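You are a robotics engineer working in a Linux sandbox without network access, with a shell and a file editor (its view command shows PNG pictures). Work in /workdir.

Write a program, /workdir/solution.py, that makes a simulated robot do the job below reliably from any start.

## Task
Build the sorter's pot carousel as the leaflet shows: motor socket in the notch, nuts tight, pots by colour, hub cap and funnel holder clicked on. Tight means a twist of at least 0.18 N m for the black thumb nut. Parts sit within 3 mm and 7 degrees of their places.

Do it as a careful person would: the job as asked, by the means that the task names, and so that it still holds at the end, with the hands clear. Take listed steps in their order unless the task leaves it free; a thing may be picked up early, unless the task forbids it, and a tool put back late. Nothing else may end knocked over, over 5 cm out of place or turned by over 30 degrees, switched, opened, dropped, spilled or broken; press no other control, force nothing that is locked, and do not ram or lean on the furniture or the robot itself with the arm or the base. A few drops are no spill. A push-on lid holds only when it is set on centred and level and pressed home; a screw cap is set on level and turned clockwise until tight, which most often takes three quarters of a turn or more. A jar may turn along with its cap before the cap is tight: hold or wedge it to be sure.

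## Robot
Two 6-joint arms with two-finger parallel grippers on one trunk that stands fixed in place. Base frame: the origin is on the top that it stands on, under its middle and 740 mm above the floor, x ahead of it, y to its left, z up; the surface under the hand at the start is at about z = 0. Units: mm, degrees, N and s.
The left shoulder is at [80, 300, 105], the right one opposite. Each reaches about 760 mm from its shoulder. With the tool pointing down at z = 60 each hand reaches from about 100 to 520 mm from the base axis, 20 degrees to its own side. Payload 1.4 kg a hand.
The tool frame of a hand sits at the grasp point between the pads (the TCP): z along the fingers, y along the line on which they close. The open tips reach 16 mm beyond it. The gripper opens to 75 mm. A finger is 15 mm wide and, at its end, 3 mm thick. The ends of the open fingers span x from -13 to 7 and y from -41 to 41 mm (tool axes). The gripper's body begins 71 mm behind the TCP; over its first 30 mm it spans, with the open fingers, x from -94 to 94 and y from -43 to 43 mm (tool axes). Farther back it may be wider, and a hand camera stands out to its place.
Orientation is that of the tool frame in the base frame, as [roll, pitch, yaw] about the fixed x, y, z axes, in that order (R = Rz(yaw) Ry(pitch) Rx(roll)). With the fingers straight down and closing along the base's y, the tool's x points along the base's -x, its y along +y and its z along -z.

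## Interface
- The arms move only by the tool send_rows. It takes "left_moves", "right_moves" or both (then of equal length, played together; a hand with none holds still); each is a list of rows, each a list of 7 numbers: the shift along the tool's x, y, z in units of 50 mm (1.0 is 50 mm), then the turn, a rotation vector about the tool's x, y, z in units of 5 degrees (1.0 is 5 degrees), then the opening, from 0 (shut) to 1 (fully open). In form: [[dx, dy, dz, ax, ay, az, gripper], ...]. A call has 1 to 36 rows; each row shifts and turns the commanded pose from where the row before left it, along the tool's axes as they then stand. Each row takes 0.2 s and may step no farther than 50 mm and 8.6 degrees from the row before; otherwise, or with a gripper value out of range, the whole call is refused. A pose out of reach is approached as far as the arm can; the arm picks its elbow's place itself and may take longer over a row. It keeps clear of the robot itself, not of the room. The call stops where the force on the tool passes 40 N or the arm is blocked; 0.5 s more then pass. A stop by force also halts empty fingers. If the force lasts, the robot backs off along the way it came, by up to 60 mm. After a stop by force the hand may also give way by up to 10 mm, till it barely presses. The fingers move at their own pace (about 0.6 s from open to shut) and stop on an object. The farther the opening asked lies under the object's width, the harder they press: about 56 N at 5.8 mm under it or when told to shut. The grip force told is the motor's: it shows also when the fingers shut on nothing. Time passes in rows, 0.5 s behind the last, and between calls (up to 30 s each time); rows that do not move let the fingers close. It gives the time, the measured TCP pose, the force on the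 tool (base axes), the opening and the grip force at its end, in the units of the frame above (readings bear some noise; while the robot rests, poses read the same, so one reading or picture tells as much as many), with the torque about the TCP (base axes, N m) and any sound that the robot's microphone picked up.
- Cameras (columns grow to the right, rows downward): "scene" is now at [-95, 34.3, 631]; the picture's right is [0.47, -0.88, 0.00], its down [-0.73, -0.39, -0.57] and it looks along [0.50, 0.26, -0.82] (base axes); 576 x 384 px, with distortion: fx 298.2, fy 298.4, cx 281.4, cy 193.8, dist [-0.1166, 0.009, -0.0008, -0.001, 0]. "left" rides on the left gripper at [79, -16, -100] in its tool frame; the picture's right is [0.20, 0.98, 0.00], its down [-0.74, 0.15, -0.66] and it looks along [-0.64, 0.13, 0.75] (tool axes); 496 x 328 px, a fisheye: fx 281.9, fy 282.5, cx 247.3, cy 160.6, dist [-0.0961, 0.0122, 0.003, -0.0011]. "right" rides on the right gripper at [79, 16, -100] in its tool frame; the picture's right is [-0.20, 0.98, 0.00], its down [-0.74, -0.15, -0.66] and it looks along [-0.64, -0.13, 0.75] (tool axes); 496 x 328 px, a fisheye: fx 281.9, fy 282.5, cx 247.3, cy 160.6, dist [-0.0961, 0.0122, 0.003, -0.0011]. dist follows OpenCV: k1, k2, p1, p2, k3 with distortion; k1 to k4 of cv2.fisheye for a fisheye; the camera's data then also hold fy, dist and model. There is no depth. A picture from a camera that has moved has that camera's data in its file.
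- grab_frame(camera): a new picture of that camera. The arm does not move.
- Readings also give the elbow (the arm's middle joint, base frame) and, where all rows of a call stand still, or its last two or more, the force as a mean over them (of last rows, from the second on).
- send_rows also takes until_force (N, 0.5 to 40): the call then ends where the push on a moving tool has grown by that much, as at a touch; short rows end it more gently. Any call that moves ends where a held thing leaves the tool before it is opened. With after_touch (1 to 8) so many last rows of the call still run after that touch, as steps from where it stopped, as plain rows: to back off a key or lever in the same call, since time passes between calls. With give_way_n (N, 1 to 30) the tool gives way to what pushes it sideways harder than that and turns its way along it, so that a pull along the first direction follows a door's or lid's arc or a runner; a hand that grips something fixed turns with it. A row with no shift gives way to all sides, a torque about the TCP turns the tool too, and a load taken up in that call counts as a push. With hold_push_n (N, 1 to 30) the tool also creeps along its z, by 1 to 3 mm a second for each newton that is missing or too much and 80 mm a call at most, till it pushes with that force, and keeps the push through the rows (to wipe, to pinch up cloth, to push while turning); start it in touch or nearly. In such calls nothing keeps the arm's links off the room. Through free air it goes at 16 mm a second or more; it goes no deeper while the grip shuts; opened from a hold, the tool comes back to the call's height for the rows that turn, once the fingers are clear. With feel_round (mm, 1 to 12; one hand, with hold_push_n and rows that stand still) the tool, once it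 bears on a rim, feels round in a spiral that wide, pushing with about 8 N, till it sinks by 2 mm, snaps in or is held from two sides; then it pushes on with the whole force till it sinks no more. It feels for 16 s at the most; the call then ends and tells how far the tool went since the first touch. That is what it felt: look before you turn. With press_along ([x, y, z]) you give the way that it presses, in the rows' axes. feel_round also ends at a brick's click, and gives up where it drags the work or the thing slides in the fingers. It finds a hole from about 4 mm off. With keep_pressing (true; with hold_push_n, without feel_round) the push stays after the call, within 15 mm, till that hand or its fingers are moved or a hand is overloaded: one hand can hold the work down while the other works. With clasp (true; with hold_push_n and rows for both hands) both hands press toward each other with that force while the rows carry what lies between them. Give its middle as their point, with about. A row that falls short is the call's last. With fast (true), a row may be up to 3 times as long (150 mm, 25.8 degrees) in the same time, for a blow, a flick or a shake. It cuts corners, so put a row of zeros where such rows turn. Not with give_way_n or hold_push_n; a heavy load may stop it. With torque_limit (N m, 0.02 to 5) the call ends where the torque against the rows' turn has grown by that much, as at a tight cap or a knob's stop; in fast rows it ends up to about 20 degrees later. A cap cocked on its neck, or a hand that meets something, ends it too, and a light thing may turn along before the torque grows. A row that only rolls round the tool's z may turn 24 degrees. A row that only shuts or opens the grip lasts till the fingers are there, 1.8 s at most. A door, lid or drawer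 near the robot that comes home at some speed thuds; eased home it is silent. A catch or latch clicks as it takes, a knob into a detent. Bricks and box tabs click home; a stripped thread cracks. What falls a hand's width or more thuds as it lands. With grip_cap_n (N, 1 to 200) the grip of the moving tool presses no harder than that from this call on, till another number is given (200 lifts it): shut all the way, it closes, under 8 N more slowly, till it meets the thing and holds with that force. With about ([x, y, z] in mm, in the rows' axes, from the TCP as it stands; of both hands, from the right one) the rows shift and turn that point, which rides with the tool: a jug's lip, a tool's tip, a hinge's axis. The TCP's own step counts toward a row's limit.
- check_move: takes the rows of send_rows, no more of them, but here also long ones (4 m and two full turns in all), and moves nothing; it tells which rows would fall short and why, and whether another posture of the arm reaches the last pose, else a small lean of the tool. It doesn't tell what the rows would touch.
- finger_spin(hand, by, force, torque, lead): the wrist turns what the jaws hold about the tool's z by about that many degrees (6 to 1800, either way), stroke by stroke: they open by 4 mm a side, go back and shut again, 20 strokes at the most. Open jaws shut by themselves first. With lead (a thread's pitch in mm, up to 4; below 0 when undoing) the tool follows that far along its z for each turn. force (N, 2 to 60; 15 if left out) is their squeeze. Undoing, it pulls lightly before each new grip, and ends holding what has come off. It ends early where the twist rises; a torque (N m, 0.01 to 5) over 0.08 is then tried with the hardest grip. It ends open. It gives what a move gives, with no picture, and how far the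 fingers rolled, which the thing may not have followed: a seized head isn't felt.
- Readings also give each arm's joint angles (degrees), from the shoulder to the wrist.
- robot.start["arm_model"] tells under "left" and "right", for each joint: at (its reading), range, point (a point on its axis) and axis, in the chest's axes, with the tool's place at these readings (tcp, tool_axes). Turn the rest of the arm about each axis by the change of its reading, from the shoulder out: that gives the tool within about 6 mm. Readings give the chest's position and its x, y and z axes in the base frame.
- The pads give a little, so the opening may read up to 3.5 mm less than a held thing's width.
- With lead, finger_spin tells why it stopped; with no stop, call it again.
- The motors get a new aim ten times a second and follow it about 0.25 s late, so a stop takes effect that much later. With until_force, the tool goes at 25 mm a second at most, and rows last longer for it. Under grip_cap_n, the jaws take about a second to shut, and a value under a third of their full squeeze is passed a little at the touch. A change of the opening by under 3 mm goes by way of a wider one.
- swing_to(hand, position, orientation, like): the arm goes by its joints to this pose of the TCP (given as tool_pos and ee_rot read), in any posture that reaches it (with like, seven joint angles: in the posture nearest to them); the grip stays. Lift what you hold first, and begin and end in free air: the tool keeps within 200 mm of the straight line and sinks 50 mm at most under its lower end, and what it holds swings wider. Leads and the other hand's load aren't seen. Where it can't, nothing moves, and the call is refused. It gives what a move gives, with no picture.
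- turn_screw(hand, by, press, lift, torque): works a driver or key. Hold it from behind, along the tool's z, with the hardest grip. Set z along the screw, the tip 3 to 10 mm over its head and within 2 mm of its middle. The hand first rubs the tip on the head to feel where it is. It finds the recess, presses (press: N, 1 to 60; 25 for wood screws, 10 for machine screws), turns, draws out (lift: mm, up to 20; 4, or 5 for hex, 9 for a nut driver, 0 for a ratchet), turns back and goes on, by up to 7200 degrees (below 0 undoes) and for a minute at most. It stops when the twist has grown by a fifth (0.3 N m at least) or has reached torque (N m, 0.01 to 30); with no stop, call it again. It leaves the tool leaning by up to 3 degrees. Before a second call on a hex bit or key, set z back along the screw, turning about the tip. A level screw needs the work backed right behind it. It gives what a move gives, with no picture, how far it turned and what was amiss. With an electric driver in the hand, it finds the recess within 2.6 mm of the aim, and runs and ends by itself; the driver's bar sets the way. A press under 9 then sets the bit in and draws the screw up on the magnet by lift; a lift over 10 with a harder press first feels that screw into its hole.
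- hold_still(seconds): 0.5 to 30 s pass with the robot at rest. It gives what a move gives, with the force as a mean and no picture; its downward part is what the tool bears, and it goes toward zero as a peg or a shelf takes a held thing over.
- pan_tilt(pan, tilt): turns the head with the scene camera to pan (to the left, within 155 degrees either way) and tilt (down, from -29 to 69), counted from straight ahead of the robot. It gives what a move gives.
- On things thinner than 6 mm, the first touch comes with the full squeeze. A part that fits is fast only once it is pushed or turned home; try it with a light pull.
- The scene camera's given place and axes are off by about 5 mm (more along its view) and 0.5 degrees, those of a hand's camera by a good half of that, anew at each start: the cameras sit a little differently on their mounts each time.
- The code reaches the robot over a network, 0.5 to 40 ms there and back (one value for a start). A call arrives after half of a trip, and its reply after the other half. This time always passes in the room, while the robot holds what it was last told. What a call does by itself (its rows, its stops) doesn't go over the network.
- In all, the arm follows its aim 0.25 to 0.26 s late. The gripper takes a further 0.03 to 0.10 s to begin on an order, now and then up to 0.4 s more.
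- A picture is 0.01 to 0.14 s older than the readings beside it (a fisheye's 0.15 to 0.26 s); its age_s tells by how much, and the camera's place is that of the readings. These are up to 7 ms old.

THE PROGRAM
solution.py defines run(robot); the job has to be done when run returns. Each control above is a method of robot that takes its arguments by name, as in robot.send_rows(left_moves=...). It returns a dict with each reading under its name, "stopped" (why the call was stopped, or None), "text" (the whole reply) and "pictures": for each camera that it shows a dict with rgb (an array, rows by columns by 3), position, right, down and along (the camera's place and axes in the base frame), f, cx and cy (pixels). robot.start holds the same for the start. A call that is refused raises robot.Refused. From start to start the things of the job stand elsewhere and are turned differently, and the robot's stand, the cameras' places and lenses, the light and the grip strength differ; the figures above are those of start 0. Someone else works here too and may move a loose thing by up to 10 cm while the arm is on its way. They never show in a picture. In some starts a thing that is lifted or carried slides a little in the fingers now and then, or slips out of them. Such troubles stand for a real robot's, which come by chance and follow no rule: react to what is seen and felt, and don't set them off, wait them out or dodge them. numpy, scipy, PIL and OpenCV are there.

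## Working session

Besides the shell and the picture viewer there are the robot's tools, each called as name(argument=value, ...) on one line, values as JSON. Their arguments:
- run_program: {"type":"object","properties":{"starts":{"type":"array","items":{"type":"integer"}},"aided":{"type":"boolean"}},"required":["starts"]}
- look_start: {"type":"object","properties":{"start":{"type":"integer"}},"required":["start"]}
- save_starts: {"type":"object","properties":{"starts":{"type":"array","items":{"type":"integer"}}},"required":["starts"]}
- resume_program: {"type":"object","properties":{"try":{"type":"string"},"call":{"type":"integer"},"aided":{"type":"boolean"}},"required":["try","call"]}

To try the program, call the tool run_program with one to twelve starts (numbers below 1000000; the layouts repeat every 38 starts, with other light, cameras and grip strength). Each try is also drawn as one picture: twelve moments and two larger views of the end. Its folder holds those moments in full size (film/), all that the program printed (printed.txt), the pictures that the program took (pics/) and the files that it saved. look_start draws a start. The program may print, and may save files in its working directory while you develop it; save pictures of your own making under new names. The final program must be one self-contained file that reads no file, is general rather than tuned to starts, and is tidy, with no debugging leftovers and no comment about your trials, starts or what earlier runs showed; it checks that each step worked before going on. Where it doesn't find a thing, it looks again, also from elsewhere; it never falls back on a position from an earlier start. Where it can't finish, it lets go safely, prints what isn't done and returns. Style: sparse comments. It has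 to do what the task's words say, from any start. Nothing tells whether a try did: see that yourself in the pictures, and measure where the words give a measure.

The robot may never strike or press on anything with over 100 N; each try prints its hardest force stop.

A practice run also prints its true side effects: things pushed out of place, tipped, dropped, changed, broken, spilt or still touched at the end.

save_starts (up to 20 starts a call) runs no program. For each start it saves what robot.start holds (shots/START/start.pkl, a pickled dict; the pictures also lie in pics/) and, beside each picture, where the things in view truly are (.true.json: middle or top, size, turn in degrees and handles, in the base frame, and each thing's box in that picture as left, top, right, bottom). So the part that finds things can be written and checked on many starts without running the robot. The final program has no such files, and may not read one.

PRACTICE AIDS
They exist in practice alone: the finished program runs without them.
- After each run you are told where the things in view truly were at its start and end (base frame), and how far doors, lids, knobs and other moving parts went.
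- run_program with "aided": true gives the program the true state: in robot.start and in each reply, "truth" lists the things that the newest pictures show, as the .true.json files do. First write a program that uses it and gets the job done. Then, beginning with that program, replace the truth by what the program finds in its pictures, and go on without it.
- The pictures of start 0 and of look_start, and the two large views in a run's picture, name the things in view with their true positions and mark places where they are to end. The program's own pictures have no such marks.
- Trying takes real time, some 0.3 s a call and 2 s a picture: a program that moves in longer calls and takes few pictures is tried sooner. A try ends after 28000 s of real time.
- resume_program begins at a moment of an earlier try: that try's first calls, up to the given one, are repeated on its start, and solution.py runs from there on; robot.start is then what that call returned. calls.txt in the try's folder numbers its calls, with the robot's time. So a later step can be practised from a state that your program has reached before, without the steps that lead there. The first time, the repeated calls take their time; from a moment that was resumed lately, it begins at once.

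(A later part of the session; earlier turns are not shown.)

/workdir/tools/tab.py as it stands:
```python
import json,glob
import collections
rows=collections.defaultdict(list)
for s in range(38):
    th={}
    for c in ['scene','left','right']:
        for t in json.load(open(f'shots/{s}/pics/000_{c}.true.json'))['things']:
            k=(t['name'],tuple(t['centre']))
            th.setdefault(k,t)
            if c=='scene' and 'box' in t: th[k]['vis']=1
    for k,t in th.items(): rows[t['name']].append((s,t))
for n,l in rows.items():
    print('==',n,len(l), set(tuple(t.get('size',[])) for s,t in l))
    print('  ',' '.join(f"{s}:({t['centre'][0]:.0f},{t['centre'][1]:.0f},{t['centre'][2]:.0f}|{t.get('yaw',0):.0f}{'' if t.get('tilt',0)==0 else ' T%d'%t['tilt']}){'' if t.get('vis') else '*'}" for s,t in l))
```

```bash
cd /workdir && cat prog/70_job.py dev/hooks.py dev/util.py dev/e2.py dev/e3.py tools/replay.py tools/lib.py tools/t_plan.py
```

```text
# ---------------------------------------------------------------- picking and placing

UP = np.array([0, 0, 1.0])
STILL, SLID, MOVED = np.zeros(6), np.array([4, 1, 4, 3, 8, 3.0]), np.array([6, 6, 0.5, 0.3, 0.3, 8])
SEARCH = [(0, 0)] * 3 + [(r * np.cos(a), r * np.sin(a)) for r, n in ((0.8, 5), (1.6, 7)) for a in np.arange(n) * 2 * np.pi / n + r]


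class Job:
    def __init__(self, robot):
        self.robot, self.world = robot, World()
        take_readings(self.world, robot.start)
        self.arms = {hand: Arm(robot, self.world, hand) for hand in SIDE}
        self.finger_views = dict.fromkeys(SIDE, 0)

    def picture(self, camera):
        return View(camera, self.robot.grab_frame(camera=camera)['pictures'][camera])

    def look(self, hand, *wanted):
        """Takes a picture and corrects the estimate by all that is near. Gives the parts that were seen."""
        world, view = self.world, self.picture(hand)
        held = world.held(hand)
        if held:
            world.loosen(held, 0.03 * SLID)
        elif self.finger_views[hand] < 4:
            self.finger_views[hand] += world.see_fingers(view)
        back = inv(world.pose(world.camera(view)))
        away = {p: norm(apply(back @ world.pose(p), p.kind.shape.middle)) for p in world.known() if not p.kind.rough}
        near = sorted((p for p in away if away[p] < 330 or p in wanted), key=lambda p: away[p] / p.kind.shape.radius)
        seen = [p for p in near if p.parent not in SIDE or p is held if world.see(view, p)]
        for part in wanted:
            if part not in seen and world.see(view, part, SLID if part is held else MOVED):
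                seen.append(part)
        return seen

    def load(self, hand):
        part = self.world.held(hand)
        if part:
            balls = solid_balls(part.kind.solids)
            return np.c_[apply(self.world.between(hand, part)[0], balls[:, :3]), balls[:, 3]]

    def travel(self, hand, q, settle=False):
        arm = self.arms[hand]
        if arm.adrift:
            arm.swing(arm.aim)
        way = Room(self.world, hand).path(arm.q, q, max(arm.opening, self.world.opening[hand]), self.load(hand))
        if way is None:
            raise Trouble('no clear way')
        if not (arm.settle(way, tries=1) if settle else arm.send(arm.glide(way), rest=2)):
            raise Trouble('the arm was stopped')

    def park(self, hand):
        if np.abs(self.arms[hand].q - PARKED).max() > 5:
            self.travel(hand, PARKED)

    def over(self, hand, tool, rise):
        """Readings about so far over a tool pose, as far as the joints allow."""
        room, opening = Room(self.world, hand), max(self.arms[hand].opening, self.world.opening[hand])
        poses = np.array([shift(0, 0, k * rise * up) @ tool @ shift(0, 0, -k * rise * (1 - up))
                          for k in (1, 0.8, 0.6, 0.4) for up in (0.5, 1, 0)])
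        q = np.clip(room.joints(poses), LOW + 4, HIGH - 4)
        q = q[np.isfinite(q).all(1)]
        if not len(q):
            raise Trouble('a pose is out of reach')
        gap = np.min(room.clearance(q, opening, self.load(hand)), 0)
        return q[np.argmax(np.minimum(gap, 18) - 0.2 * np.arange(len(q)))]

    def reach(self, hand, tool, tolerance=1.5, pace=0.4):
        """Goes straight to a tool pose nearby."""
        arm, now = self.arms[hand], self.world.pose(hand)
        step = untwist(inv(now) @ tool)
        way = [self.world.joints(hand, now @ twist(step * k)) for k in ([1] if norm(step[:3]) < 25 else [0.5, 1])]
        if not arm.settle(way, pace, tolerance):
            raise Trouble('the arm was stopped')

    def pick(self, part, hand, grip, grasp):
        world, arm = self.world, self.arms[hand]
        self.park('left' if hand == 'right' else 'right')
        arm.opening = min(grip.width + SPREAD, 75)
        self.travel(hand, self.over(hand, world.pose(part) @ grasp, 75))
        if part not in self.look(hand, part):
            raise Trouble(f'the {part.name} is not where it was')
        self.travel(hand, self.over(hand, world.pose(part) @ grasp @ shift(0, 0, -22), 0), settle=True)
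        if part not in self.look(hand, part):
            raise Trouble(f'the {part.name} is not where it was')
        self.reach(hand, world.pose(part) @ grasp, 1.0)
        self.look(hand, part)
        if norm(untwist(world.between(part, hand)[0] @ inv(grasp))[:3]) > 1.5:
            self.reach(hand, world.pose(part) @ grasp, 1.0)
        arm.grip(0)
        if abs(world.opening[hand] + 1 - grip.width) > 3.5:
            arm.grip(min(grip.width + SPREAD, 75))
            raise Trouble(f'the fingers missed the {part.name}')
        world.attach(part, hand)
        world.loosen(part, (0.7, 1.5, 0.5, 1.5, 1, 1.5))
        arm.send(arm.glide([self.over(hand, world.pose(hand) @ shift(), 40)], 0.5), rest=2)
        self.look(hand, part)

    def seat(self, part):
        """The part that carries this one, and the place on it."""
        parts, name = self.world.parts, sort_of(part)
        host = parts[{'turntable': 'motor', 'cap': 'motor', 'pot': 'turntable', 'funnel': 'holder'}.get(name, 'base')]
        return host, inv(SEATS.get(host.name, np.eye(4))) @ SEATS[part.name]

    def best_turn(self, part, hand, goal, rise):
        """Of the yaws that look alike, the one that suits the arm best."""
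        room, turns = Room(self.world, hand), np.arange(0, 360, 360 // (part.kind.turns or 72))
        tool = goal @ rz(turns) @ inv(self.world.between(hand, part)[0])
        q = [room.joints(T) for T in (tool, shift(0, 0, rise) @ tool, tool @ shift(0, 0, -22))]
        cost = strain(q[0]) + 0.3 * strain(q[1]) + 0.1 * strain(q[2])
        for k in range(3):
            ok = np.isfinite(cost)
            if ok.any():
                cost[ok] += squeeze(*room.clearance(q[k][ok], min(self.world.opening[hand] + SPREAD, 75))) * (0.3 if k else 1)
        if not np.isfinite(cost.min()):
            raise Trouble(f'the {part.name} cannot be set down as it is held')
        return rz(turns[np.argmin(cost)])

    def place(self, part, hand, host, seat, gates):
        world, arm = self.world, self.arms[hand]
        seat = seat @ self.best_turn(part, hand, world.pose(host) @ seat, gates[0] + 6)

        def tool(height, aside=(0, 0)):
            return world.pose(host) @ seat @ shift(*aside, height) @ inv(world.between(hand, part)[0])

        def error():
            return untwist(inv(seat) @ world.between(host, part)[0])

        self.travel(hand, self.over(hand, tool(gates[0]), 45))
        self.look(hand, part, host)
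        self.travel(hand, self.over(hand, tool(gates[0] + 14), 0), settle=True)
        self.look(hand, part, host)
        for gate in gates:
            for aside in SEARCH:
                q = world.joints(hand, tool(gate, aside))
                rate = jacobian(hand, q, fk(hand, q)[:3, 3])[2, 1]
                nod = np.eye(6)[1] / rate
                arm.settle([q + 5 * nod], 0.4, 0.5)
                arm.send([arm.aim - k * nod + np.eye(6)[1] * FRICTION for k in (3, 6, 9)], rest=2)
                self.look(hand, part, host)
                self.trace('gate', gate, aside, error())
                if error()[2] < gate - 1.5:
                    break
            else:
                raise Trouble(f'the {part.name} does not go in')
        arm.send(arm.glide([world.joints(hand, tool(0))], 0.2), rest=1)
        self.trace('down', error())
        for force in (4, 8, 14, 20, 28):
            q = world.joints(hand, tool(0))
            point = apply(fk(hand, q) @ inv(tool(0)) @ world.pose(host) @ seat, np.zeros(3))
            aim = arm.pushing(q, point, -force * UP)
            arm.send(np.linspace(arm.aim, aim, 4)[1:], rest=2)
            self.trace('press', force, error(), arm.q - q, arm.reply['text'][arm.reply['text'].find('head pan'):])
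            if error()[2] < 0.6 and force > (14 if part.name in ('cap', 'holder') else 4):
                break
        arm.send(np.linspace(arm.aim, arm.pushing(q, point, -2 * UP), 4)[1:], rest=2)
        self.look(hand, part, host)
        self.trace('end', error())
        return seat

    def release(self, part, hand, host, T):
        world, arm = self.world, self.arms[hand]
        arm.aim, lean = arm.aim, arm.aim - arm.q - arm.sag(arm.q)
        world.put(part, T, (0.6, 0.6, 0.2, 0.3, 0.3, 1.0), host)
        arm.opening = min(world.opening[hand] + SPREAD, 75)
        arm.send([arm.q + arm.sag(arm.q)], rest=4)
        arm.send(arm.glide([self.over(hand, world.pose(hand) @ shift(0, 0, -22), 0)], 0.4), rest=2)
        return part in self.look(hand, part)

    def fit(self, part):
        world = self.world
        host, seat = self.seat(part)
        hand, grip, grasp, stop, cost = next_leg(world, part, world.pose(host) @ seat)
        self.trace('leg', part.name, hand, cost, stop is not None)
        self.pick(part, hand, grip, grasp)
        if stop is not None:
            T = self.place(part, hand, None, stop, [4])
            self.release(part, hand, None, T)
            return self.fit(part)
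        self.place(part, hand, host, seat, GATES[sort_of(part)])
        self.release(part, hand, host, seat)
        part.done = True
import traceback
class Spy:
    def __init__(s, robot): s.r, s.n, s.start, s.Refused, s.truth, s.last = robot, 0, robot.start, robot.Refused, {}, None
    def __getattr__(s, name):
        f = getattr(s.r, name)
        def call(**kw):
            s.n += 1; r = f(**kw); s.last = r
            if r.get('stopped'): print('   STOP', s.n, name, r['stopped'][:200])
            extra = [l for l in r['text'].split('\n') if not l.startswith(('left_', 'right_', 'time', 'chest', 'head pan', 'left joints allow', 'right joints allow')) and l.strip()]
            if extra and name not in ('grab_frame', 'check_move'): print('   TEXT', s.n, name, ' | '.join(extra)[:300])
            if name == 'grab_frame': s.truth = true_poses(r.get('truth')); s.raw = r.get('truth')
            return r
        return call
def dump(job):
    w = job.world; nm = lambda p: p if p is None or isinstance(p, str) else ('@' + p.name)
    nodes = lambda d: {k: (n.T, nm(n.parent), n.done) for k, n in d.items()}
    return dict(x=w.x.copy(), P=w.P.copy(), q=dict(w.q), opening=dict(w.opening), parts=nodes(w.parts), cameras=nodes(w.cameras), feet=nodes(w.feet),
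                arms={h: (a.aim, a.bias, a.opening, a.adrift) for h, a in job.arms.items()} if hasattr(job, 'arms') else None, fv=getattr(job, 'finger_views', None), n=job.robot.n)
def undump(w, d, job=None):
    w.x, w.P, w.q, w.opening = d['x'].copy(), d['P'].copy(), dict(d['q']), dict(d['opening'])
    for g in ('parts', 'cameras', 'feet'):
        for k, (T, p, done) in d[g].items():
            n = getattr(w, g)[k]; n.T, n.done = T, done; n.parent = w.parts[p[1:]] if p and p[0] == '@' else p
    if job:
        for h, v in d['arms'].items(): a = job.arms[h]; a.aim, a.bias, a.opening, a.adrift = v
        job.finger_views = d['fv']; job.robot.n = d['n']
    return w
def checkpoint(job, tag):
    pickle.dump(dump(job), open(f'ck{job.robot.n}.pkl', 'wb')); print(f'CK {job.robot.n} {tag}  t={job.robot.last["time"] if job.robot.last and "time" in job.robot.last else 0} cpu={time.process_time():.0f}')
def _trace(job, *a): print(f'[{job.robot.n}]', *[np.round(x, 2) if isinstance(x, (float, tuple)) else x for x in a], flush=True)
Job.trace = _trace
_picture, _look, _see = Job.picture, Job.look, World.see
LAST = {}
def picture(job, camera):
    data = job.robot.grab_frame(camera=camera)['pictures'][camera]
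    LAST['v'] = v = View(camera, data); LAST['s'] = []
    pickle.dump(dict(state=dump(job), camera=camera, data=data, truth=job.robot.raw), open(f'v{job.robot.n}.pkl', 'wb'))
    return v
def see(w, view, part, *a, **k):
    f = _see(w, view, part, *a, **k)
    if f: LAST['s'].append(f'{part.name.replace(" ", "")[:6]}{"*" if len(a) and np.any(a[0]) else ""} {f.score:.2f}/{f.surprise:.0f}')
    return f
def look(job, hand, *wanted, **k):
    seen = _look(job, hand, *wanted, **k); w = job.world; out = ''
    for p in wanted:
        if p is None: continue
        if p not in seen: out += f' MISSED {p.name}'
        elif p.name in job.robot.truth and 'nut' not in p.name:
            e = untwist(inv(job.robot.truth[p.name]) @ w.pose(p)); out += f' {p.name[:6]}~{(w.pose(p) @ np.r_[p.kind.shape.middle, 1] - job.robot.truth[p.name] @ np.r_[p.kind.shape.middle, 1])[:3].round(1)}'
    print(f'  look {job.robot.n} {hand[0]}', ', '.join(LAST['s']), out)
    cv2.imwrite(f'o{job.robot.n:03d}.jpg', overlay(w, LAST['v'], 2, str(job.robot.n), [p for p in w.known() if p in seen or p in wanted]))
    return seen
Job.picture, Job.look, World.see = picture, look, see
def resume(robot, run, n):
    import glob
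    job = Job(Spy(robot)); d = pickle.load(open((glob.glob(f'/workdir/runs/{run:03d}_*/ck{n}.pkl') + glob.glob(f'/workdir/runs/{run:03d}_*/v{n}.pkl'))[0], 'rb'))
    undump(job.world, d.get('state', d), job); return job


import pickle, time, os, sys
np.set_printoptions(precision=2, suppress=True, linewidth=170)
TRUE = {'carousel base': ('base', (-25, 0, -93.5)), 'stepper motor': ('motor', (0, 3.5, -48.5)), 'motor plate': ('plate', (0, 0, -3)),
        'black thumb nut': ('nut', (0, 0, -7)), 'hub cap': ('cap', (0, 0, -8)), 'turntable': ('turntable', (0, 0, -11)),
        'funnel holder': ('holder', (34.4, 0, -10)), 'feed funnel': ('funnel', (0, 0, -23)),
        'grey pot tray': ('grey tray', (0, 0, -5)), 'white motor tray': ('white tray', (0, 0, -20)), 'shirt basket': ('basket', (0, 0, -40)),
        'carousel leaflet': ('leaflet', (0, 0, 0)), **{f'{c} sorting pot': (f'{c} pot', (0, 0, -18)) for c in COLOURS}}
def true_poses(truth):
    out = {}
    for t in truth or []:
        if t['name'] not in TRUE: continue
        n, off = TRUE[t['name']]
        if n == 'nut': n = 'second nut' if 'first nut' in out else 'first nut'
        T = shift(*t['centre']) @ rz(t['yaw'] + (90 if 'tray' in n else 0)) @ shift(*off)
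        if n == 'leaflet': T = shift(t['centre'][0] - 96, t['centre'][1], 0) @ rz(t['yaw'] + 90) @ ry(27)
        if n == 'funnel' and t.get('tilt', 0) > 3: T = shift(*t['centre']) @ rz(t['yaw']) @ ry(t['tilt']) @ shift(*off)
        out[n] = T
    return out
def bright(rgb):
    im = rgb[..., ::-1].astype(np.float32) / 255
    return (np.clip(im / np.percentile(im, 99), 0, 1) ** 0.8 * 255).astype(np.uint8)
def overlay(w, v, sc=2, label='', parts=None):
    im = cv2.resize(bright(v.rgb), None, fx=sc, fy=sc, interpolation=cv2.INTER_CUBIC)
    for p in parts or w.known():
        T = w.between(w.camera(v), p)[0]
        P, a, pa = v.outline(p.kind.shape, T, w.scene(v, [p]), most=int(np.clip(900 * p.kind.shape.radius / norm(T[:3, 3]), 25, 300)))
        for u in v.pixels(apply(T, P)):
            cv2.circle(im, (int((u[0] + .5) * sc * 16 - 8), int((u[1] + .5) * sc * 16 - 8)), 10, (255, 0, 255), -1, cv2.LINE_AA, 4)
    cv2.putText(im, label, (3, 14), 0, .5, (0, 0, 0), 3); cv2.putText(im, label, (3, 14), 0, .5, (0, 255, 255))
    return im
def sheet(ims, name, W=1900):
    x = y = h = 0; pos = []
    for i in ims:
        if x + i.shape[1] > W: x = 0; y += h + 3; h = 0
        pos.append((x, y)); x += i.shape[1] + 3; h = max(h, i.shape[0])
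    M = np.zeros((y + h, max(p[0] + i.shape[1] for p, i in zip(pos, ims)), 3), np.uint8)
    for (x, y), i in zip(pos, ims): M[y:y + i.shape[0], x:x + i.shape[1]] = i
    cv2.imwrite(name, M)
def qfine(r, hand):
    q = np.delete(r[hand + '_joint angles'], 2); p = fk(hand, q)[:3, 3]; J = jacobian(hand, q, p)[:3]
    return q + J.T @ np.linalg.solve(J @ J.T + 2 * np.eye(3), r[hand + '_tool_pos'] - p)
def all_truth(n):
    import json, glob
    seen = {}; nuts = []
    for f in sorted(glob.glob(f'/workdir/shots/{n % 38}/pics/*.true.json')):
        t = json.load(open(f))
        for x in (t if isinstance(t, list) else t['things']):
            if 'nut' in x['name']:
                if all(norm(np.subtract(x['centre'], o['centre'])) > 8 for o in nuts): nuts.append(x)
            else: seen[x['name']] = x
    TP = true_poses([*seen.values(), *nuts]); y = TP['plate'][1, 3]
    TP.setdefault('white tray', TP['plate'] @ rz(90) @ shift(8, -35, -12))
    TP.setdefault('grey tray', TP['turntable'] @ rz(90) @ shift(-38, -42, -4))
    TP.setdefault('basket', shift(340, y - 334, 0)); TP.setdefault('leaflet', shift(515, y + 238, 0) @ ry(27))
    return TP
LAYOUT = 33
def run(robot):
    job = Job(Spy(robot)); w = job.world
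    for k, T in all_truth(LAYOUT).items(): w.put(w.parts[k], T, (2, 2, .3, .1, .1, 2))
    for h, a in job.arms.items(): a.swing(a.q + [0, -6, -10, -3, 0, 0]); a.send([], rest=1); job.look(h)
    for name in SEATS:
        checkpoint(job, name)
        try: job.fit(w.parts[name])
        except Trouble as e: print('TROUBLE', e); break
    checkpoint(job, 'end')
def run(robot):
    job = resume(robot, 13, 190); w = job.world; h = 'left'; arm = job.arms[h]; nut = w.parts['second nut']; base = w.parts['base']
    job.look(h, nut)
    grip = nut.kind.grips[0]
    def tool(az, z): return w.pose(base) @ shift(-50, 0, 67 + z) @ grip.pose(az, 0)
    az0 = heading(inv(w.pose(base)) @ w.pose(h) @ ry(180)); print('az0', az0)
    room = Room(w, h, [nut]); A = np.arange(-180, 181, 10.); q = room.joints(np.array([tool(a, 0) for a in A]))
    ok = (slack(q) > 4); print(A[ok], np.min(room.clearance(q[ok], 42), 0))
    def truth():
        job.picture(h); t = min((t for t in job.robot.raw if 'nut' in t['name']), key=lambda t: norm(np.subtract(t['centre'][:2], w.pose(nut)[:2, 3]))); return t
    def turn(a, b, z, **kw):
        way = [w.joints(h, tool(x, z)) for x in np.linspace(a, b, 2 + int(abs(a - b) / 7.5))[1:]]
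        lead = .8 * FRICTION * np.clip(np.diff([arm.q, *way], axis=0) / .2, -1, 1)
        return arm.send([p + arm.sag(p) + l for p, l in zip(way, lead)], rest=1, **kw)
    hi, lo = az0 + 40, az0 - 60; z = 5.5; a = az0
    for k in range(30):
        if z > 1.2:
            turn(a, lo, z - .5); print(k, 'lag', arm.aim - arm.q, 'tq', arm.reply['left_ft_torque'])
        else:
            for b in np.arange(a - 6, lo, -6):
                turn(b + 6, b, z - .5); print(k, int(b), 'lag', arm.aim - arm.q, 'tq', arm.reply['left_ft_torque'])
                if abs(arm.aim - arm.q)[5] > 14: print(truth()); return
            lo_ = b
        t = truth(); z = t['foot_top_z'][0] - 67; print(t)
        arm.grip(38); turn(lo, hi, z); arm.grip(0); a = hi
exec(open('/workdir/tools/lib.py').read())
src=open('/workdir/dev/hooks.py').read();exec(src[src.index('def dump'):src.index('def checkpoint')])
def load(run,n):
    d=pickle.load(open(glob.glob(f'/workdir/runs/{run:03d}_*/v{n}.pkl')[0],'rb'));w=undump(World(),d['state'])
    return w,View(d['camera'],d['data']),d
def diag(w,v,p,stray=np.zeros(6),sc=4):
    T,B=w.between(w.camera(v),p);R=np.kron(np.eye(2),p.T[:3,:3])
    others=w.scene(v,[p])
    f=v.refine(p.kind.shape,T,B@w.P@B.T+R.T@np.diag(np.square(stray))@R+.02*np.eye(6),others)
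    if f is None: print(p.name,'not in view');return np.zeros((9,9,3),np.uint8)
    P,al,pa=v.outline(p.kind.shape,f.T,others);uv,n,J=v.traces(f.T,P,al);d,s,keyed=v.match(uv,n,pa,.8)
    hit=ramp(np.abs(d),1.8,.8)*ramp(s,.08,.3)
    print(p.name,f'score {f.score:.2f} surprise {f.surprise:.1f} n {f.count}',untwist(inv(T)@f.T),{PAINTS[a]+'/'+PAINTS[b]:(int(m.sum()),round(hit[m].mean(),2)) for a,b in {tuple(sorted(x)) for x in pa} for m in [(np.sort(pa,1)==(a,b)).all(1)]})
    lo=np.maximum(uv.min(0)-12,0).astype(int);hi=(uv.max(0)+12).astype(int);sc=min(sc*2,max(2,int(800/max(hi-lo))))
    im=cv2.resize(bright(v.rgb)[lo[1]:hi[1],lo[0]:hi[0]],None,fx=sc,fy=sc,interpolation=cv2.INTER_CUBIC)
    for u,h in zip(uv,hit): cv2.circle(im,tuple((((u-lo+.5)*sc-.5)*16).astype(int)),20,(0,int(255*h),int(255*(1-h))),-1,cv2.LINE_AA,4)
    return im
if __name__=='__main__' and len(sys.argv)>3:
    ims=[]
    for n in sys.argv[2].split(','):
        w,v,d=load(int(sys.argv[1]),int(n))
        ims+=[diag(w,v,w.parts[k],eval(sys.argv[4]) if len(sys.argv)>4 else np.zeros(6)) for k in sys.argv[3].split(',')]
    sheet(ims,'view/a.png',1700)
def ck(run,n): return undump(World(),pickle.load(open(glob.glob(f'/workdir/runs/{run:03d}_*/ck{n}.pkl')[0],'rb')))
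def views(run,ns,name='view/a.png',sc=.62):
    sheet([cv2.resize(cv2.imread(glob.glob(f'/workdir/runs/{run:03d}_*/o{n:03d}.jpg')[0]),None,fx=sc,fy=sc,interpolation=cv2.INTER_AREA) for n in ns],name)
import glob,pickle,json,time,sys
for _f in sorted(glob.glob('/workdir/prog/*.py')): exec(compile(open(_f).read(),_f,'exec'))
exec(compile(open('/workdir/dev/util.py').read(),'util','exec'))
exec(open('/workdir/tools/lib.py').read())
names=sys.argv[2].split(',') if len(sys.argv)>2 else list(SEATS)
for n in eval(sys.argv[1]):
    TP=all_truth(n);w=World();t0=time.time();out=''
    for h in SIDE: w.read(h,np.array([0,-30,60,80,90,0.]),75)
    for k,T in TP.items(): w.put(w.parts[k],T,np.zeros(6))
    for k in SEATS:
        p=w.parts[k];goal=TP['base']@SEATS[k]
        if p.T is None: out+=f' {k}?';continue
        if k in names:
          out+=f' {k[:3]}:'
          for leg in range(4):
            try: r=next_leg(w,p,goal)
            except Trouble: out+='FAIL';break
            lean=np.degrees(np.arctan2(-r[2][2,0],-r[2][2,2]))
            out+=f'{r[0][0]}{lean:.0f}'+'abcdefghijklmnopq'[p.kind.grips.index(r[1])]*(p.kind.grips.index(r[1])>0)+(f'({r[4]:.0f})' if r[4]>3 else '')
            if r[3] is None: break
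            out+='>';T=r[3]
            if 90<tilt(T)<110: T=resting(p.kind,T@shift(0,0,23)@ry(-32)@shift(0,0,-23),0)
            w.put(p,T,np.zeros(6))
        w.put(p,goal,np.zeros(6))
    print(n,f'{time.time()-t0:.0f}s',out,flush=True)
```

View /workdir/start0/pics/000_scene.png

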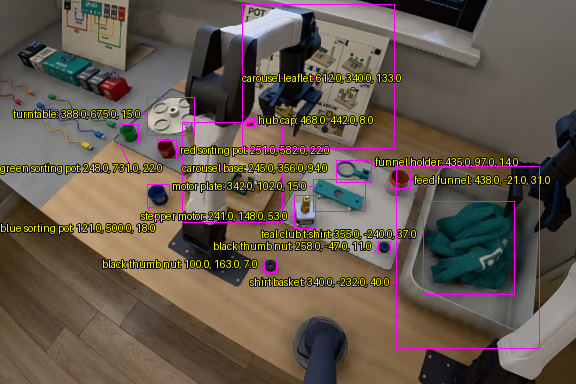

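```bash
cd /workdir && ls runs runs/014_start33 | head -60; tail -40 runs/014_start33/printed.txt | cut -c1-220; python3 tools/tab.py | cut -c1-260 | head -12
```

```text
runs:
002_start1
004_start0
005_start7
006_start7
007_start9
008_start9
009_start7
010_start20
011_start27
012_start27
013_start33
014_start33

runs/014_start33:
calls.txt
film
film.png
o191.jpg
pics
printed.txt
solution.py
v191.pkl
v193.pkl
v198.pkl
v203.pkl
v208.pkl
v213.pkl
v218.pkl
v223.pkl
v228.pkl
v233.pkl
v238.pkl
v243.pkl
v248.pkl
v253.pkl
v258.pkl
v263.pkl
v268.pkl
v273.pkl
v278.pkl
v298.pkl
v318.pkl
v338.pkl
v358.pkl
v378.pkl
v398.pkl
v418.pkl
v438.pkl
v458.pkl
v478.pkl
v498.pkl
v518.pkl
27 -55 lag [ 0.62 -0.31  0.32 -0.59 -0.57  0.38] tq [0.06, 0.04, 0.0]
{'name': 'black thumb nut', 'centre': [315.0, 223.0, 74.0], 'size': [26.0, 26.0, 14.0], 'yaw': 91.0, 'tilt': 0, 'foot_top_z': [67.0, 81.0]}
28 34 lag [ 0.63  0.16 -0.59  2.01  1.11 -2.16] tq [0.02, 0.25, 0.3]
28 28 lag [ 0.74  0.31 -0.62  1.84  0.8  -2.87] tq [-0.11, 0.06, 0.46]
28 22 lag [ 1.04  0.24 -0.55  1.5   0.74 -3.52] tq [0.05, 0.2, 0.6]
28 16 lag [ 1.06  0.17 -0.56  1.16  0.73 -3.21] tq [-0.23, -0.06, 0.5]
28 10 lag [ 1.04  0.36 -0.73  0.99  0.51 -2.55] tq [-0.16, -0.09, 0.43]
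28 4 lag [ 1.06  0.07 -0.51  0.34  0.31 -2.73] tq [-0.11, -0.08, 0.56]
28 -1 lag [ 1.23  0.37 -0.77 -0.25 -0.04 -3.68] tq [0.21, 0.15, 0.69]
   STOP 489 send_rows stopped in row 2 (left hand): the held thing left the tool; the commanded pose is now the measured one
   TEXT 489 send_rows stopped in row 2 (left hand): the held thing left the tool; the commanded pose is now the measured one
28 -7 lag [ 0.5  -0.09  0.19  0.04 -0.06  0.76] tq [-0.01, 0.12, -0.03]
28 -13 lag [ 0.84  0.68 -0.69 -2.37 -0.71  0.68] tq [-0.08, -0.07, 0.09]
28 -19 lag [ 0.94  0.5  -0.59 -2.59 -1.06  0.32] tq [-0.06, -0.06, 0.08]
28 -25 lag [ 0.93  0.6  -0.71 -2.52 -1.23  0.54] tq [0.01, -0.04, 0.08]
28 -31 lag [ 1.    0.52 -0.63 -2.62 -1.44  0.69] tq [0.01, -0.12, 0.11]
28 -37 lag [ 1.21  0.44 -0.57 -2.72 -1.42  0.62] tq [0.03, -0.01, 0.08]
28 -43 lag [ 0.79  0.13 -0.3  -2.43 -1.25  0.47] tq [0.13, 0.01, 0.1]
28 -49 lag [ 0.64 -0.41  0.5  -2.39 -1.2   0.18] tq [0.01, 0.02, 0.05]
28 -55 lag [ 0.7  -0.4   0.44 -0.28 -0.33  0.5 ] tq [0.08, 0.07, 0.12]
{'name': 'black thumb nut', 'centre': [315.0, 223.0, 74.0], 'size': [26.0, 26.0, 14.0], 'yaw': 90.0, 'tilt': 0, 'foot_top_z': [67.0, 81.0]}
29 34 lag [ 0.7   0.52 -0.47  1.77  1.34 -2.66] tq [-0.2, -0.18, 0.48]
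29 28 lag [ 0.71  0.18 -0.22  1.07  1.31 -3.07] tq [-0.26, -0.07, 0.52]
29 22 lag [ 0.68  0.48 -0.49  1.02  1.4  -0.61] tq [-0.13, -0.08, 0.2]
29 16 lag [ 0.74  0.44 -0.51  0.54  1.23 -1.61] tq [-0.2, -0.08, 0.31]
   STOP 506 send_rows stopped in row 2 (left hand): the held thing left the tool; the commanded pose is now the measured one
   TEXT 506 send_rows stopped in row 2 (left hand): the held thing left the tool; the commanded pose is now the measured one
29 10 lag [ 0.5  -0.09  0.19  0.02 -0.08  0.76] tq [-0.04, 0.06, 0.01]
29 4 lag [ 0.46  0.71 -0.38 -1.67  0.91  0.06] tq [-0.08, -0.06, 0.06]
29 -1 lag [ 0.63  0.74 -0.39 -1.82  0.86  0.2 ] tq [0.06, 0.04, 0.1]
29 -7 lag [ 0.6   0.62 -0.33 -2.1   0.5   0.19] tq [-0.03, -0.03, 0.06]
29 -13 lag [ 0.59  0.71 -0.44 -2.04  0.31  0.29] tq [-0.03, 0.0, 0.08]
29 -19 lag [ 0.67  0.7  -0.47 -2.17 -0.01  0.21] tq [0.04, 0.03, 0.08]
29 -25 lag [ 0.82  0.81 -0.6  -2.11 -0.16  0.44] tq [-0.05, 0.04, 0.06]
29 -31 lag [ 0.67  0.78 -0.6  -2.06 -0.44  0.08] tq [-0.08, -0.05, 0.08]
29 -37 lag [ 0.7   0.48 -0.33 -2.27 -0.61  0.22] tq [0.02, -0.06, 0.06]
29 -43 lag [ 0.71  0.07  0.47 -2.31 -0.8   0.26] tq [0.01, 0.06, 0.05]
29 -49 lag [ 0.69 -0.09  0.16 -1.34 -0.53  0.49] tq [0.06, 0.05, 0.1]
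29 -55 lag [ 0.52 -0.09 -0.45 -0.46 -0.57  0.18] tq [-0.02, 0.06, 0.0]
{'name': 'black thumb nut', 'centre': [315.0, 223.0, 74.0], 'size': [26.0, 26.0, 14.0], 'yaw': 89.0, 'tilt': 0, 'foot_top_z': [67.0, 81.0]}
== carousel base 38 {(220.0, 140.0, 187.0)}
   0:(245,356,94|94) 1:(345,348,94|79) 2:(342,385,94|178) 3:(331,-83,94|-5) 4:(282,251,94|-25) 5:(284,332,94|-160) 6:(233,354,94|90) 7:(312,158,94|-90) 8:(322,191,94|-2) 9:(366,266,94|-10) 10:(302,250,94|-99) 11:(359,251,94|2) 12:(311,220,94|-168) 13:(319,261,
== stepper motor 38 {(42.0, 49.0, 97.0)}
   0:(241,148,53|-57) 1:(160,125,49|114) 2:(134,111,49|-132) 3:(258,-241,53|-90) 4:(136,71,49|-12) 5:(149,124,49|-7) 6:(119,165,49|-115) 7:(144,36,49|174) 8:(273,-30,53|83) 9:(277,23,53|-64) 10:(273,24,53|-176) 11:(118,134,49|-95) 12:(158,27,49|38) 13:(161,34,
== motor plate 38 {(124.0, 42.0, 6.0)}
   0:(342,102,15|-90) 1:(342,102,15|-90) 2:(342,102,15|-90) 3:(342,-298,15|-90) 4:(342,2,15|-90) 5:(342,102,15|-90) 6:(342,102,15|-90) 7:(342,-98,15|-90) 8:(342,-98,15|-90) 9:(342,2,15|-90) 10:(342,2,15|-90) 11:(342,2,15|-90) 12:(342,2,15|-90) 13:(342,2,15|-90
== turntable 38 {(176.0, 176.0, 22.0)}
   0:(388,675,15|-90) 1:(388,675,15|-90) 2:(388,675,15|-90) 3:(388,275,15|-90) 4:(388,575,15|-90) 5:(388,675,15|-90) 6:(388,675,15|-90) 7:(388,475,15|-90) 8:(388,475,15|-90) 9:(388,575,15|-90) 10:(388,575,15|-90) 11:(388,575,15|-90) 12:(388,575,15|-90) 13:(388
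== red sorting pot 38 {(46.0, 44.0, 36.0)}
   0:(251,582,22|-65) 1:(98,489,18|-164) 2:(234,621,22|69)* 3:(161,246,18|-105) 4:(183,452,18|-79) 5:(186,662,18|-18) 6:(49,552,18|62) 7:(257,365,22|3) 8:(249,406,22|129) 9:(255,484,22|-161) 10:(120,557,18|162) 11:(248,548,22|-90)* 12:(58,453,18|-169) 13:(248,
== yellow sorting pot 38 {(46.0, 44.0, 36.0)}
   0:(402,547,22|9)* 1:(358,533,22|-90)* 2:(385,519,22|-49) 3:(358,133,22|-90) 4:(358,433,22|-90) 5:(380,546,22|-81)* 6:(357,513,22|-179)* 7:(358,333,22|-90) 8:(358,333,22|-90) 9:(358,433,22|-90) 10:(323,446,22|1)* 11:(374,429,22|-72) 12:(324,439,22|125) 13:(3
```

```bash
cd /workdir && grep -n "" runs/013_start33/printed.txt | sed -n '1,140p' | cut -c1-200
```

```text
1:  look 3 l redpot 0.97/2, bluepo 0.89/1 
2:  look 6 r funnel 0.81/0 
3:CK 6 motor  t=0 cpu=1
4:[6] leg motor left 0.44 False
5:  look 9 l motor 0.69/10, second 0.69/0, firstn 0.73/0  motor~[-1.   0.4 -0. ]
6:  look 11 l motor 0.67/5, second 0.77/2  motor~[-0.7 -0.1  0. ]
7:  look 13 l motor 0.62/2, second 0.79/0  motor~[-0.6 -0.2  0. ]
8:  look 16 l motor 0.66/0, second 0.84/0  motor~[-0.7 -0.3  1.8]
9:  look 18 l base 0.88/4, motor 0.69/1  motor~[-0.7  1.2  1. ] base~[-0.6  1.9  0.1]
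10:  look 20 l base 0.84/2, motor 0.67/1  motor~[-0.7  1.2  1.1] base~[-0.7  2.   0.1]
11:  look 25 l base 0.78/4  MISSED motor base~[-0.7  1.8  0.1]
12:[25] gate 13.4 [0 0] [ 0.69 -0.06 12.3   0.11  0.06 -0.03]
13:  look 30 l base 0.75/1  MISSED motor base~[-0.7  1.8  0.1]
14:[30] gate 13.4 [0 0] [-0.17 -0.1  11.31  0.31  0.21 -0.29]
15:[31] down [ 0.13  0.28  2.11  0.11 -0.07  0.  ]
16:[32] press 4 [-0.52  0.24  0.15 -0.01  0.08 -0.04] [-0.02 -0.07  0.04  0.09 -0.05 -0.06] head pan, tilt: [27.1, 55.6]
17:[33] press 8 [-1.17 -0.39 -0.52 -0.12  0.29 -0.06] [-0.01  0.04  0.04  0.09 -0.26 -0.06] head pan, tilt: [27.1, 55.6]
18:  look 35 l base 0.81/1, motor 0.62/1  motor~[-0.7  1.6  0.7] base~[-0.7  1.9  0.2]
19:[35] end [-0.42  0.11  0.49  0.15 -0.03 -0.19]
20:  look 38 l base 0.80/1, motor 0.71/1  motor~[-0.6  1.6  0.2]
21:CK 38 plate  t=0 cpu=3
22:[38] leg plate left 0.3 False
23:  look 40 l plate 0.88/1, holder 0.97/0, firstn 0.96/1, second 0.88/2  plate~[-0.  -0.1 -0.1]
24:  look 42 l plate 0.97/6, holder 0.97/0, firstn 0.75/0, second 0.75/0  plate~[-0.1  0.1  0. ]
25:  look 46 l plate 0.96/2, holder 0.97/1, firstn 0.71/0, second 0.72/1  plate~[-0.1  0.2  0.1]
26:  look 50 l plate 0.93/1, holder 0.97/1, firstn 0.89/0, second 0.79/0  plate~[0.2 0.3 0.7]
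27:  look 52 l base 0.93/0, plate 0.93/0  plate~[-0.7  1.1  1.4] base~[-0.8  1.7  0.2]
28:  look 54 l base 0.73/5, plate 0.89/1  plate~[-1.7  1.3  1.4] base~[-0.8  1.5  0.2]
29:  look 59 l base 0.81/1, plate 0.94/0, yellow 0.90/2  plate~[-1.   0.9  1. ] base~[-0.2  1.   0.2]
30:[59] gate 57 [0 0] [ 0.7   0.28 55.28  0.37  0.21 -0.16]
31:  look 64 l base 0.84/0, plate 0.91/0, motor 0.62/1, holder 0.91/0, yellow 0.88/1, bluepo 0.92/4  plate~[0.3 0.5 0.7] base~[0.3 0.8 0.1]
32:[64] gate 26 [0 0] [-1.53  0.49 22.1   0.3   0.87  0.18]
33:  look 69 l base 0.81/0, plate 0.87/0, motor 0.67/2, holder 0.93/0, yellow 0.85/1, bluepo 0.77/1  plate~[ 0.1 -0.1  0.6] base~[0.2 0.7 0.2]
34:[69] gate 12.4 [0 0] [0.34 0.65 8.95 0.16 0.53 0.04]
35:[70] down [ 0.46 -0.14  4.43 -0.12 -0.06 -0.09]
36:[71] press 4 [ 0.49  0.35  3.89 -0.18 -0.18 -0.  ] [-0.16 -0.32 -0.55  0.63 -0.11 -0.15] head pan, tilt: [27.1, 55.6]
37:[72] press 8 [ 0.53  1.03  3.31 -0.15 -0.14  0.01] [-0.27 -0.31 -0.43  0.53 -0.1  -0.25] head pan, tilt: [27.1, 55.6]
38:[73] press 14 [-0.07  0.64  2.32 -0.05 -0.06 -0.03] [-0.12 -0.24 -0.27  0.43 -0.03 -0.15] head pan, tilt: [27.1, 55.6]
39:[74] press 20 [-0.47  0.73  1.45 -0.02 -0.07 -0.08] [-0.08 -0.29 -0.02  0.22  0.   -0.15] head pan, tilt: [27.1, 55.6]
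40:[75] press 28 [-2.55  1.36 -2.84 -0.13  0.94  0.06] [-0.34  0.28  0.43  0.1  -0.52 -0.25] head pan, tilt: [27.1, 55.6]
41:  look 77 l base 0.81/3, plate 0.86/0, motor 0.68/4, holder 0.92/1, yellow 0.82/3, bluepo 0.73/0  plate~[0.3 0.6 0.5] base~[0.1 0.6 0.2]
42:[77] end [ 0.68  0.25  3.84 -0.88  0.01  0.26]
43:  look 80 l base 0.77/1, plate 0.92/3, motor 0.68/2, holder 0.92/0, yellow 0.91/1, bluepo 0.90/1  plate~[0.2 0.1 0.8]
44:CK 80 first nut  t=0 cpu=6
45:[80] leg first nut left 1.37 False
46:  look 82 l base 0.79/1, holder 0.91/3, firstn 0.82/0, second 0.90/1 
47:  look 84 l base 0.96/1, holder 0.84/2, firstn 0.83/1, second 0.86/0 
48:  look 87 l base 0.95/0, holder 0.86/0, firstn 0.69/0, second 0.71/0 
49:  look 90 l base 0.87/0, holder 0.89/1, firstn 0.71/0, second 0.90/0 
50:  look 92 l base 0.81/5, plate 0.94/7, motor 0.73/1, firstn 0.70/0  base~[0.3 0.3 0.1]
51:  look 94 l base 0.76/1, plate 0.87/5, motor 0.69/1, firstn 0.69/0  base~[0.4 0.3 0.1]
52:  look 98 l base 0.77/2, plate 0.83/2, motor 0.66/1, firstn 0.69/0  base~[0.3 0.3 0.1]
53:[98] gate 6.5 [0 0] [ 0.4  -0.    5.09 -0.3   0.37 -0.29]
54:  look 103 l base 0.79/2, plate 0.84/3, motor 0.71/2, firstn 0.69/1  base~[ 0.3 -0.6  0.1]
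55:[103] gate 6.5 [0 0] [ 0.56  0.07  5.1  -0.12 -0.04 -0.18]
56:  look 106 l base 0.80/0, plate 0.81/1, motor 0.70/1, firstn 0.71/0  base~[ 0.3 -0.6  0.1]
57:[106] gate 6.5 [0 0] [ 0.62 -0.1   5.13 -0.3   0.15 -0.25]
58:  look 111 l base 0.78/1, plate 0.82/1, motor 0.71/1, firstn 0.72/0  base~[ 0.3 -0.6  0.1]
59:[111] gate 6.5 [0.56 0.57] [ 0.58 -0.03  5.1  -0.35  0.1  -0.36]
60:  look 116 l base 0.77/1, plate 0.83/2, motor 0.68/2, firstn 0.72/0  base~[ 0.3 -0.6  0.1]
61:[116] gate 6.5 [-0.37  0.71] [ 0.7  -0.08  5.05 -0.53  0.01 -0.11]
62:  look 121 l base 0.78/2, plate 0.83/4, motor 0.74/1, firstn 0.72/1  base~[ 0.3 -0.6  0.1]
63:[121] gate 6.5 [-0.79 -0.14] [ 0.41 -0.17  6.08 -0.09 -0.17 -0.13]
64:  look 126 l base 0.78/2, plate 0.84/3, motor 0.72/1, firstn 0.70/0  base~[ 0.3 -0.6  0.1]
65:[126] gate 6.5 [-0.11 -0.79] [1.09 0.08 6.41 0.11 0.08 0.09]
66:  look 131 l base 0.76/1, plate 0.84/2, motor 0.73/1, firstn 0.72/0  base~[ 0.3 -0.6  0.1]
67:[131] gate 6.5 [ 0.72 -0.35] [ 0.81 -0.01  5.06 -0.17  0.25 -0.06]
68:  look 136 l base 0.78/0, plate 0.84/2, motor 0.71/1, firstn 0.73/0  base~[ 0.3 -0.6  0.1]
69:[136] gate 6.5 [-0.05  1.6 ] [ 0.86 -0.07  5.03 -0.43  0.1  -0.1 ]
70:  look 141 l base 0.77/3, plate 0.84/3, motor 0.74/1, firstn 0.73/1  base~[ 0.3 -0.6  0.1]
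71:[141] gate 6.5 [-1.28  0.96] [ 0.67  0.13  5.08 -0.25 -0.13 -0.56]
72:  look 146 l base 0.78/1, plate 0.84/2, motor 0.73/1, firstn 0.71/0  base~[ 0.3 -0.6  0.1]
73:[146] gate 6.5 [-1.55 -0.4 ] [ 0.71  0.04  5.08 -0.2  -0.19 -0.41]
74:  look 151 l base 0.78/1, plate 0.84/1, motor 0.73/0, firstn 0.71/0  base~[ 0.3 -0.6  0.1]
75:[151] gate 6.5 [-0.65 -1.46] [ 0.77  0.04  5.04  0.06  0.08 -0.31]
76:  look 155 l base 0.77/1, plate 0.85/1, motor 0.76/0, firstn 0.71/0  base~[ 0.3 -0.6  0.1]
77:[155] gate 6.5 [ 0.74 -1.42] [ 0.85 -0.06  5.02 -0.07  0.2  -0.04]
78:  look 160 l base 0.77/6, plate 0.83/2, motor 0.70/0, firstn 0.74/0  base~[ 0.3 -0.6  0.1]
79:[160] gate 6.5 [ 1.57 -0.31] [ 1.07 -0.28  4.93 -0.31  0.24 -0.12]
80:[161] down [ 1.31  0.61  5.28 -0.09 -0.13 -0.7 ]
81:[162] press 4 [ 1.75 -0.01  4.39 -0.21 -0.33 -0.71] [ 0.04 -0.22 -0.81  0.7  -0.26 -0.72] head pan, tilt: [27.1, 55.6]
82:[163] press 8 [ 2.28 -0.57  3.5  -0.41 -0.43 -0.7 ] [ 0.05 -0.15 -0.76  0.59 -0.49 -0.72] head pan, tilt: [27.1, 55.6]
83:[164] press 14 [ 2.7  -1.15  2.36 -0.51 -0.43 -0.87] [ 0.14 -0.1  -0.59  0.39 -0.58 -0.82] head pan, tilt: [27.1, 55.6]
84:[165] press 20 [ 2.84 -1.47  1.17 -0.63 -0.45 -0.86] [ 0.13 -0.03 -0.44  0.19 -0.7  -0.82] head pan, tilt: [27.1, 55.6]
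85:[166] press 28 [ 1.59 -1.7  -1.4  -0.93 -0.25 -0.69] [-0.02  0.11 -0.05 -0.05 -0.89 -0.82] head pan, tilt: [27.1, 55.6]
86:  look 168 l base 0.78/1, plate 0.83/2, motor 0.75/0, firstn 0.71/0  base~[ 0.3 -0.6  0.1]
87:[168] end [ 0.96 -0.11  4.89 -0.12 -0.13 -0.85]
88:  look 171 l base 0.79/4, plate 0.82/3, motor 0.78/3, firstn* 0.80/9 
89:CK 171 second nut  t=0 cpu=11
90:[171] leg second nut left 0.57 False
91:  look 173 l second 0.82/1 
92:  look 175 l second 0.84/1 
93:  look 177 l second 0.65/0 
94:  look 180 l second 0.69/0 
95:  look 183 l base 0.71/0, plate 0.90/12, second 0.71/0  base~[ 0.2 -0.5  0.1]
96:  look 185 l base 0.73/4, plate 0.85/7, motor 0.62/1, second 0.66/1  base~[ 0.2 -0.6  0.1]
97:  look 190 l base 0.75/0, plate 0.87/4, motor 0.75/1, second 0.70/1, yellow 0.88/3, bluepo 0.89/2  base~[ 0.2 -0.5  0.1]
98:[190] gate 6.5 [0 0] [-0.24 -0.16  5.37  0.21 -0.33 -0.04]
99:  look 195 l base 0.75/3, plate 0.90/3, motor 0.76/1, second 0.69/0, yellow 0.86/1, bluepo 0.90/1  base~[ 0.2 -0.5  0.1]
100:[195] gate 6.5 [0 0] [-0.19  0.05  5.62  0.32 -0.3  -0.19]
101:  look 200 l base 0.79/1, plate 0.88/6, motor 0.76/2, second 0.71/0, yellow 0.87/2, bluepo 0.91/1  base~[ 0.2 -0.5  0.1]
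102:[200] gate 6.5 [0 0] [-0.14 -0.09  5.67  0.16 -0.16 -0.19]
103:  look 205 l base 0.77/1, plate 0.89/3, motor 0.77/1, second 0.70/0, bluepo 0.90/0, yellow 0.85/1  base~[ 1.2 -0.4  0.1]
104:[205] gate 6.5 [0.56 0.57] [-0.07  0.21  5.86  0.09 -0.06 -0.06]
105:  look 210 l base 0.74/4, plate 0.88/1, motor 0.75/1, second 0.71/0, yellow 0.90/1, bluepo 0.90/0  base~[ 1.2 -0.4  0.1]
106:[210] gate 6.5 [-0.37  0.71] [-0.11  0.3   5.92  0.19 -0.22 -0.12]
107:  look 214 l base 0.74/0, plate 0.89/4, motor 0.78/2, second 0.70/0, bluepo 0.90/0, yellow 0.88/0  base~[ 1.2 -0.4  0.1]
108:[214] gate 6.5 [-0.79 -0.14] [-0.03  0.26  5.94  0.15 -0.23 -0.15]
109:  look 217 l base 0.75/0, plate 0.89/3, motor 0.74/1, second 0.69/0, bluepo 0.90/1, yellow 0.89/1  base~[ 0.1 -0.4  0.1]
110:[217] gate 6.5 [-0.11 -0.79] [ 0.07  0.12  5.96  0.36 -0.13 -0.02]
111:  look 222 l base 0.78/1, plate 0.90/4, motor 0.77/1, second 0.67/0, bluepo 0.90/0, yellow 0.87/1  base~[ 1.1 -0.4  0. ]
112:[222] gate 6.5 [ 0.72 -0.35] [ 0.13  0.22  6.12  0.34 -0.09  0.17]
113:  look 227 l base 0.81/1, plate 0.88/3, motor 0.77/1, second 0.69/0, bluepo 0.90/0, yellow 0.87/0  base~[ 1.1 -0.3  0. ]
114:[227] gate 6.5 [-0.05  1.6 ] [ 0.13  0.29  6.12  0.09 -0.29  0.04]
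115:  look 230 l base 0.76/3, plate 0.89/2, motor 0.75/2, second 0.68/0, bluepo 0.90/1, yellow 0.88/1  base~[ 1.1 -0.3  0. ]
116:[230] gate 6.5 [-1.28  0.96] [-0.01  0.39  5.97  0.18 -0.42 -0.02]
117:  look 235 l base 0.73/1, plate 0.90/5, motor 0.77/2, second 0.65/0, bluepo 0.90/0, yellow 0.87/0  base~[ 1.1 -0.3  0. ]
118:[235] gate 6.5 [-1.55 -0.4 ] [-0.03  0.18  6.02  0.18 -0.23 -0.28]
119:  look 240 l base 0.72/0, plate 0.87/3, motor 0.72/1, second 0.63/0, bluepo 0.88/1, yellow 0.89/1  base~[ 1.  -0.3  0. ]
120:[240] gate 6.5 [-0.65 -1.46] [-1.34 -2.08  6.51  0.16  0.06  0.1 ]
121:  look 245 l base 0.77/2, plate 0.88/4, motor 0.66/2, second 0.70/0, bluepo 0.89/0, yellow 0.88/1  base~[ 1.  -0.3 -0. ]
122:[245] gate 6.5 [ 0.74 -1.42] [ 0.78 -2.1   6.68  0.01  0.01  0.29]
123:  look 250 l base 0.79/5, plate 0.89/8, motor 0.74/1, second 0.69/0, bluepo 0.89/5, yellow 0.89/2  base~[ 1.  -0.3 -0. ]
124:[250] gate 6.5 [ 1.57 -0.31] [0.49 0.1  6.2  0.25 0.02 0.06]
125:  look 253 l base 0.75/4, plate 0.89/6, motor 0.76/1, second 0.67/0, bluepo 0.89/3, yellow 0.89/2  base~[ 1.  -0.3 -0. ]
126:[253] gate 6.5 [1.22 1.03] [ 0.46  0.2   6.23  0.12 -0.13 -0.  ]
127:TROUBLE the second nut does not go in
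128:CK 253 end  t=0 cpu=17
```

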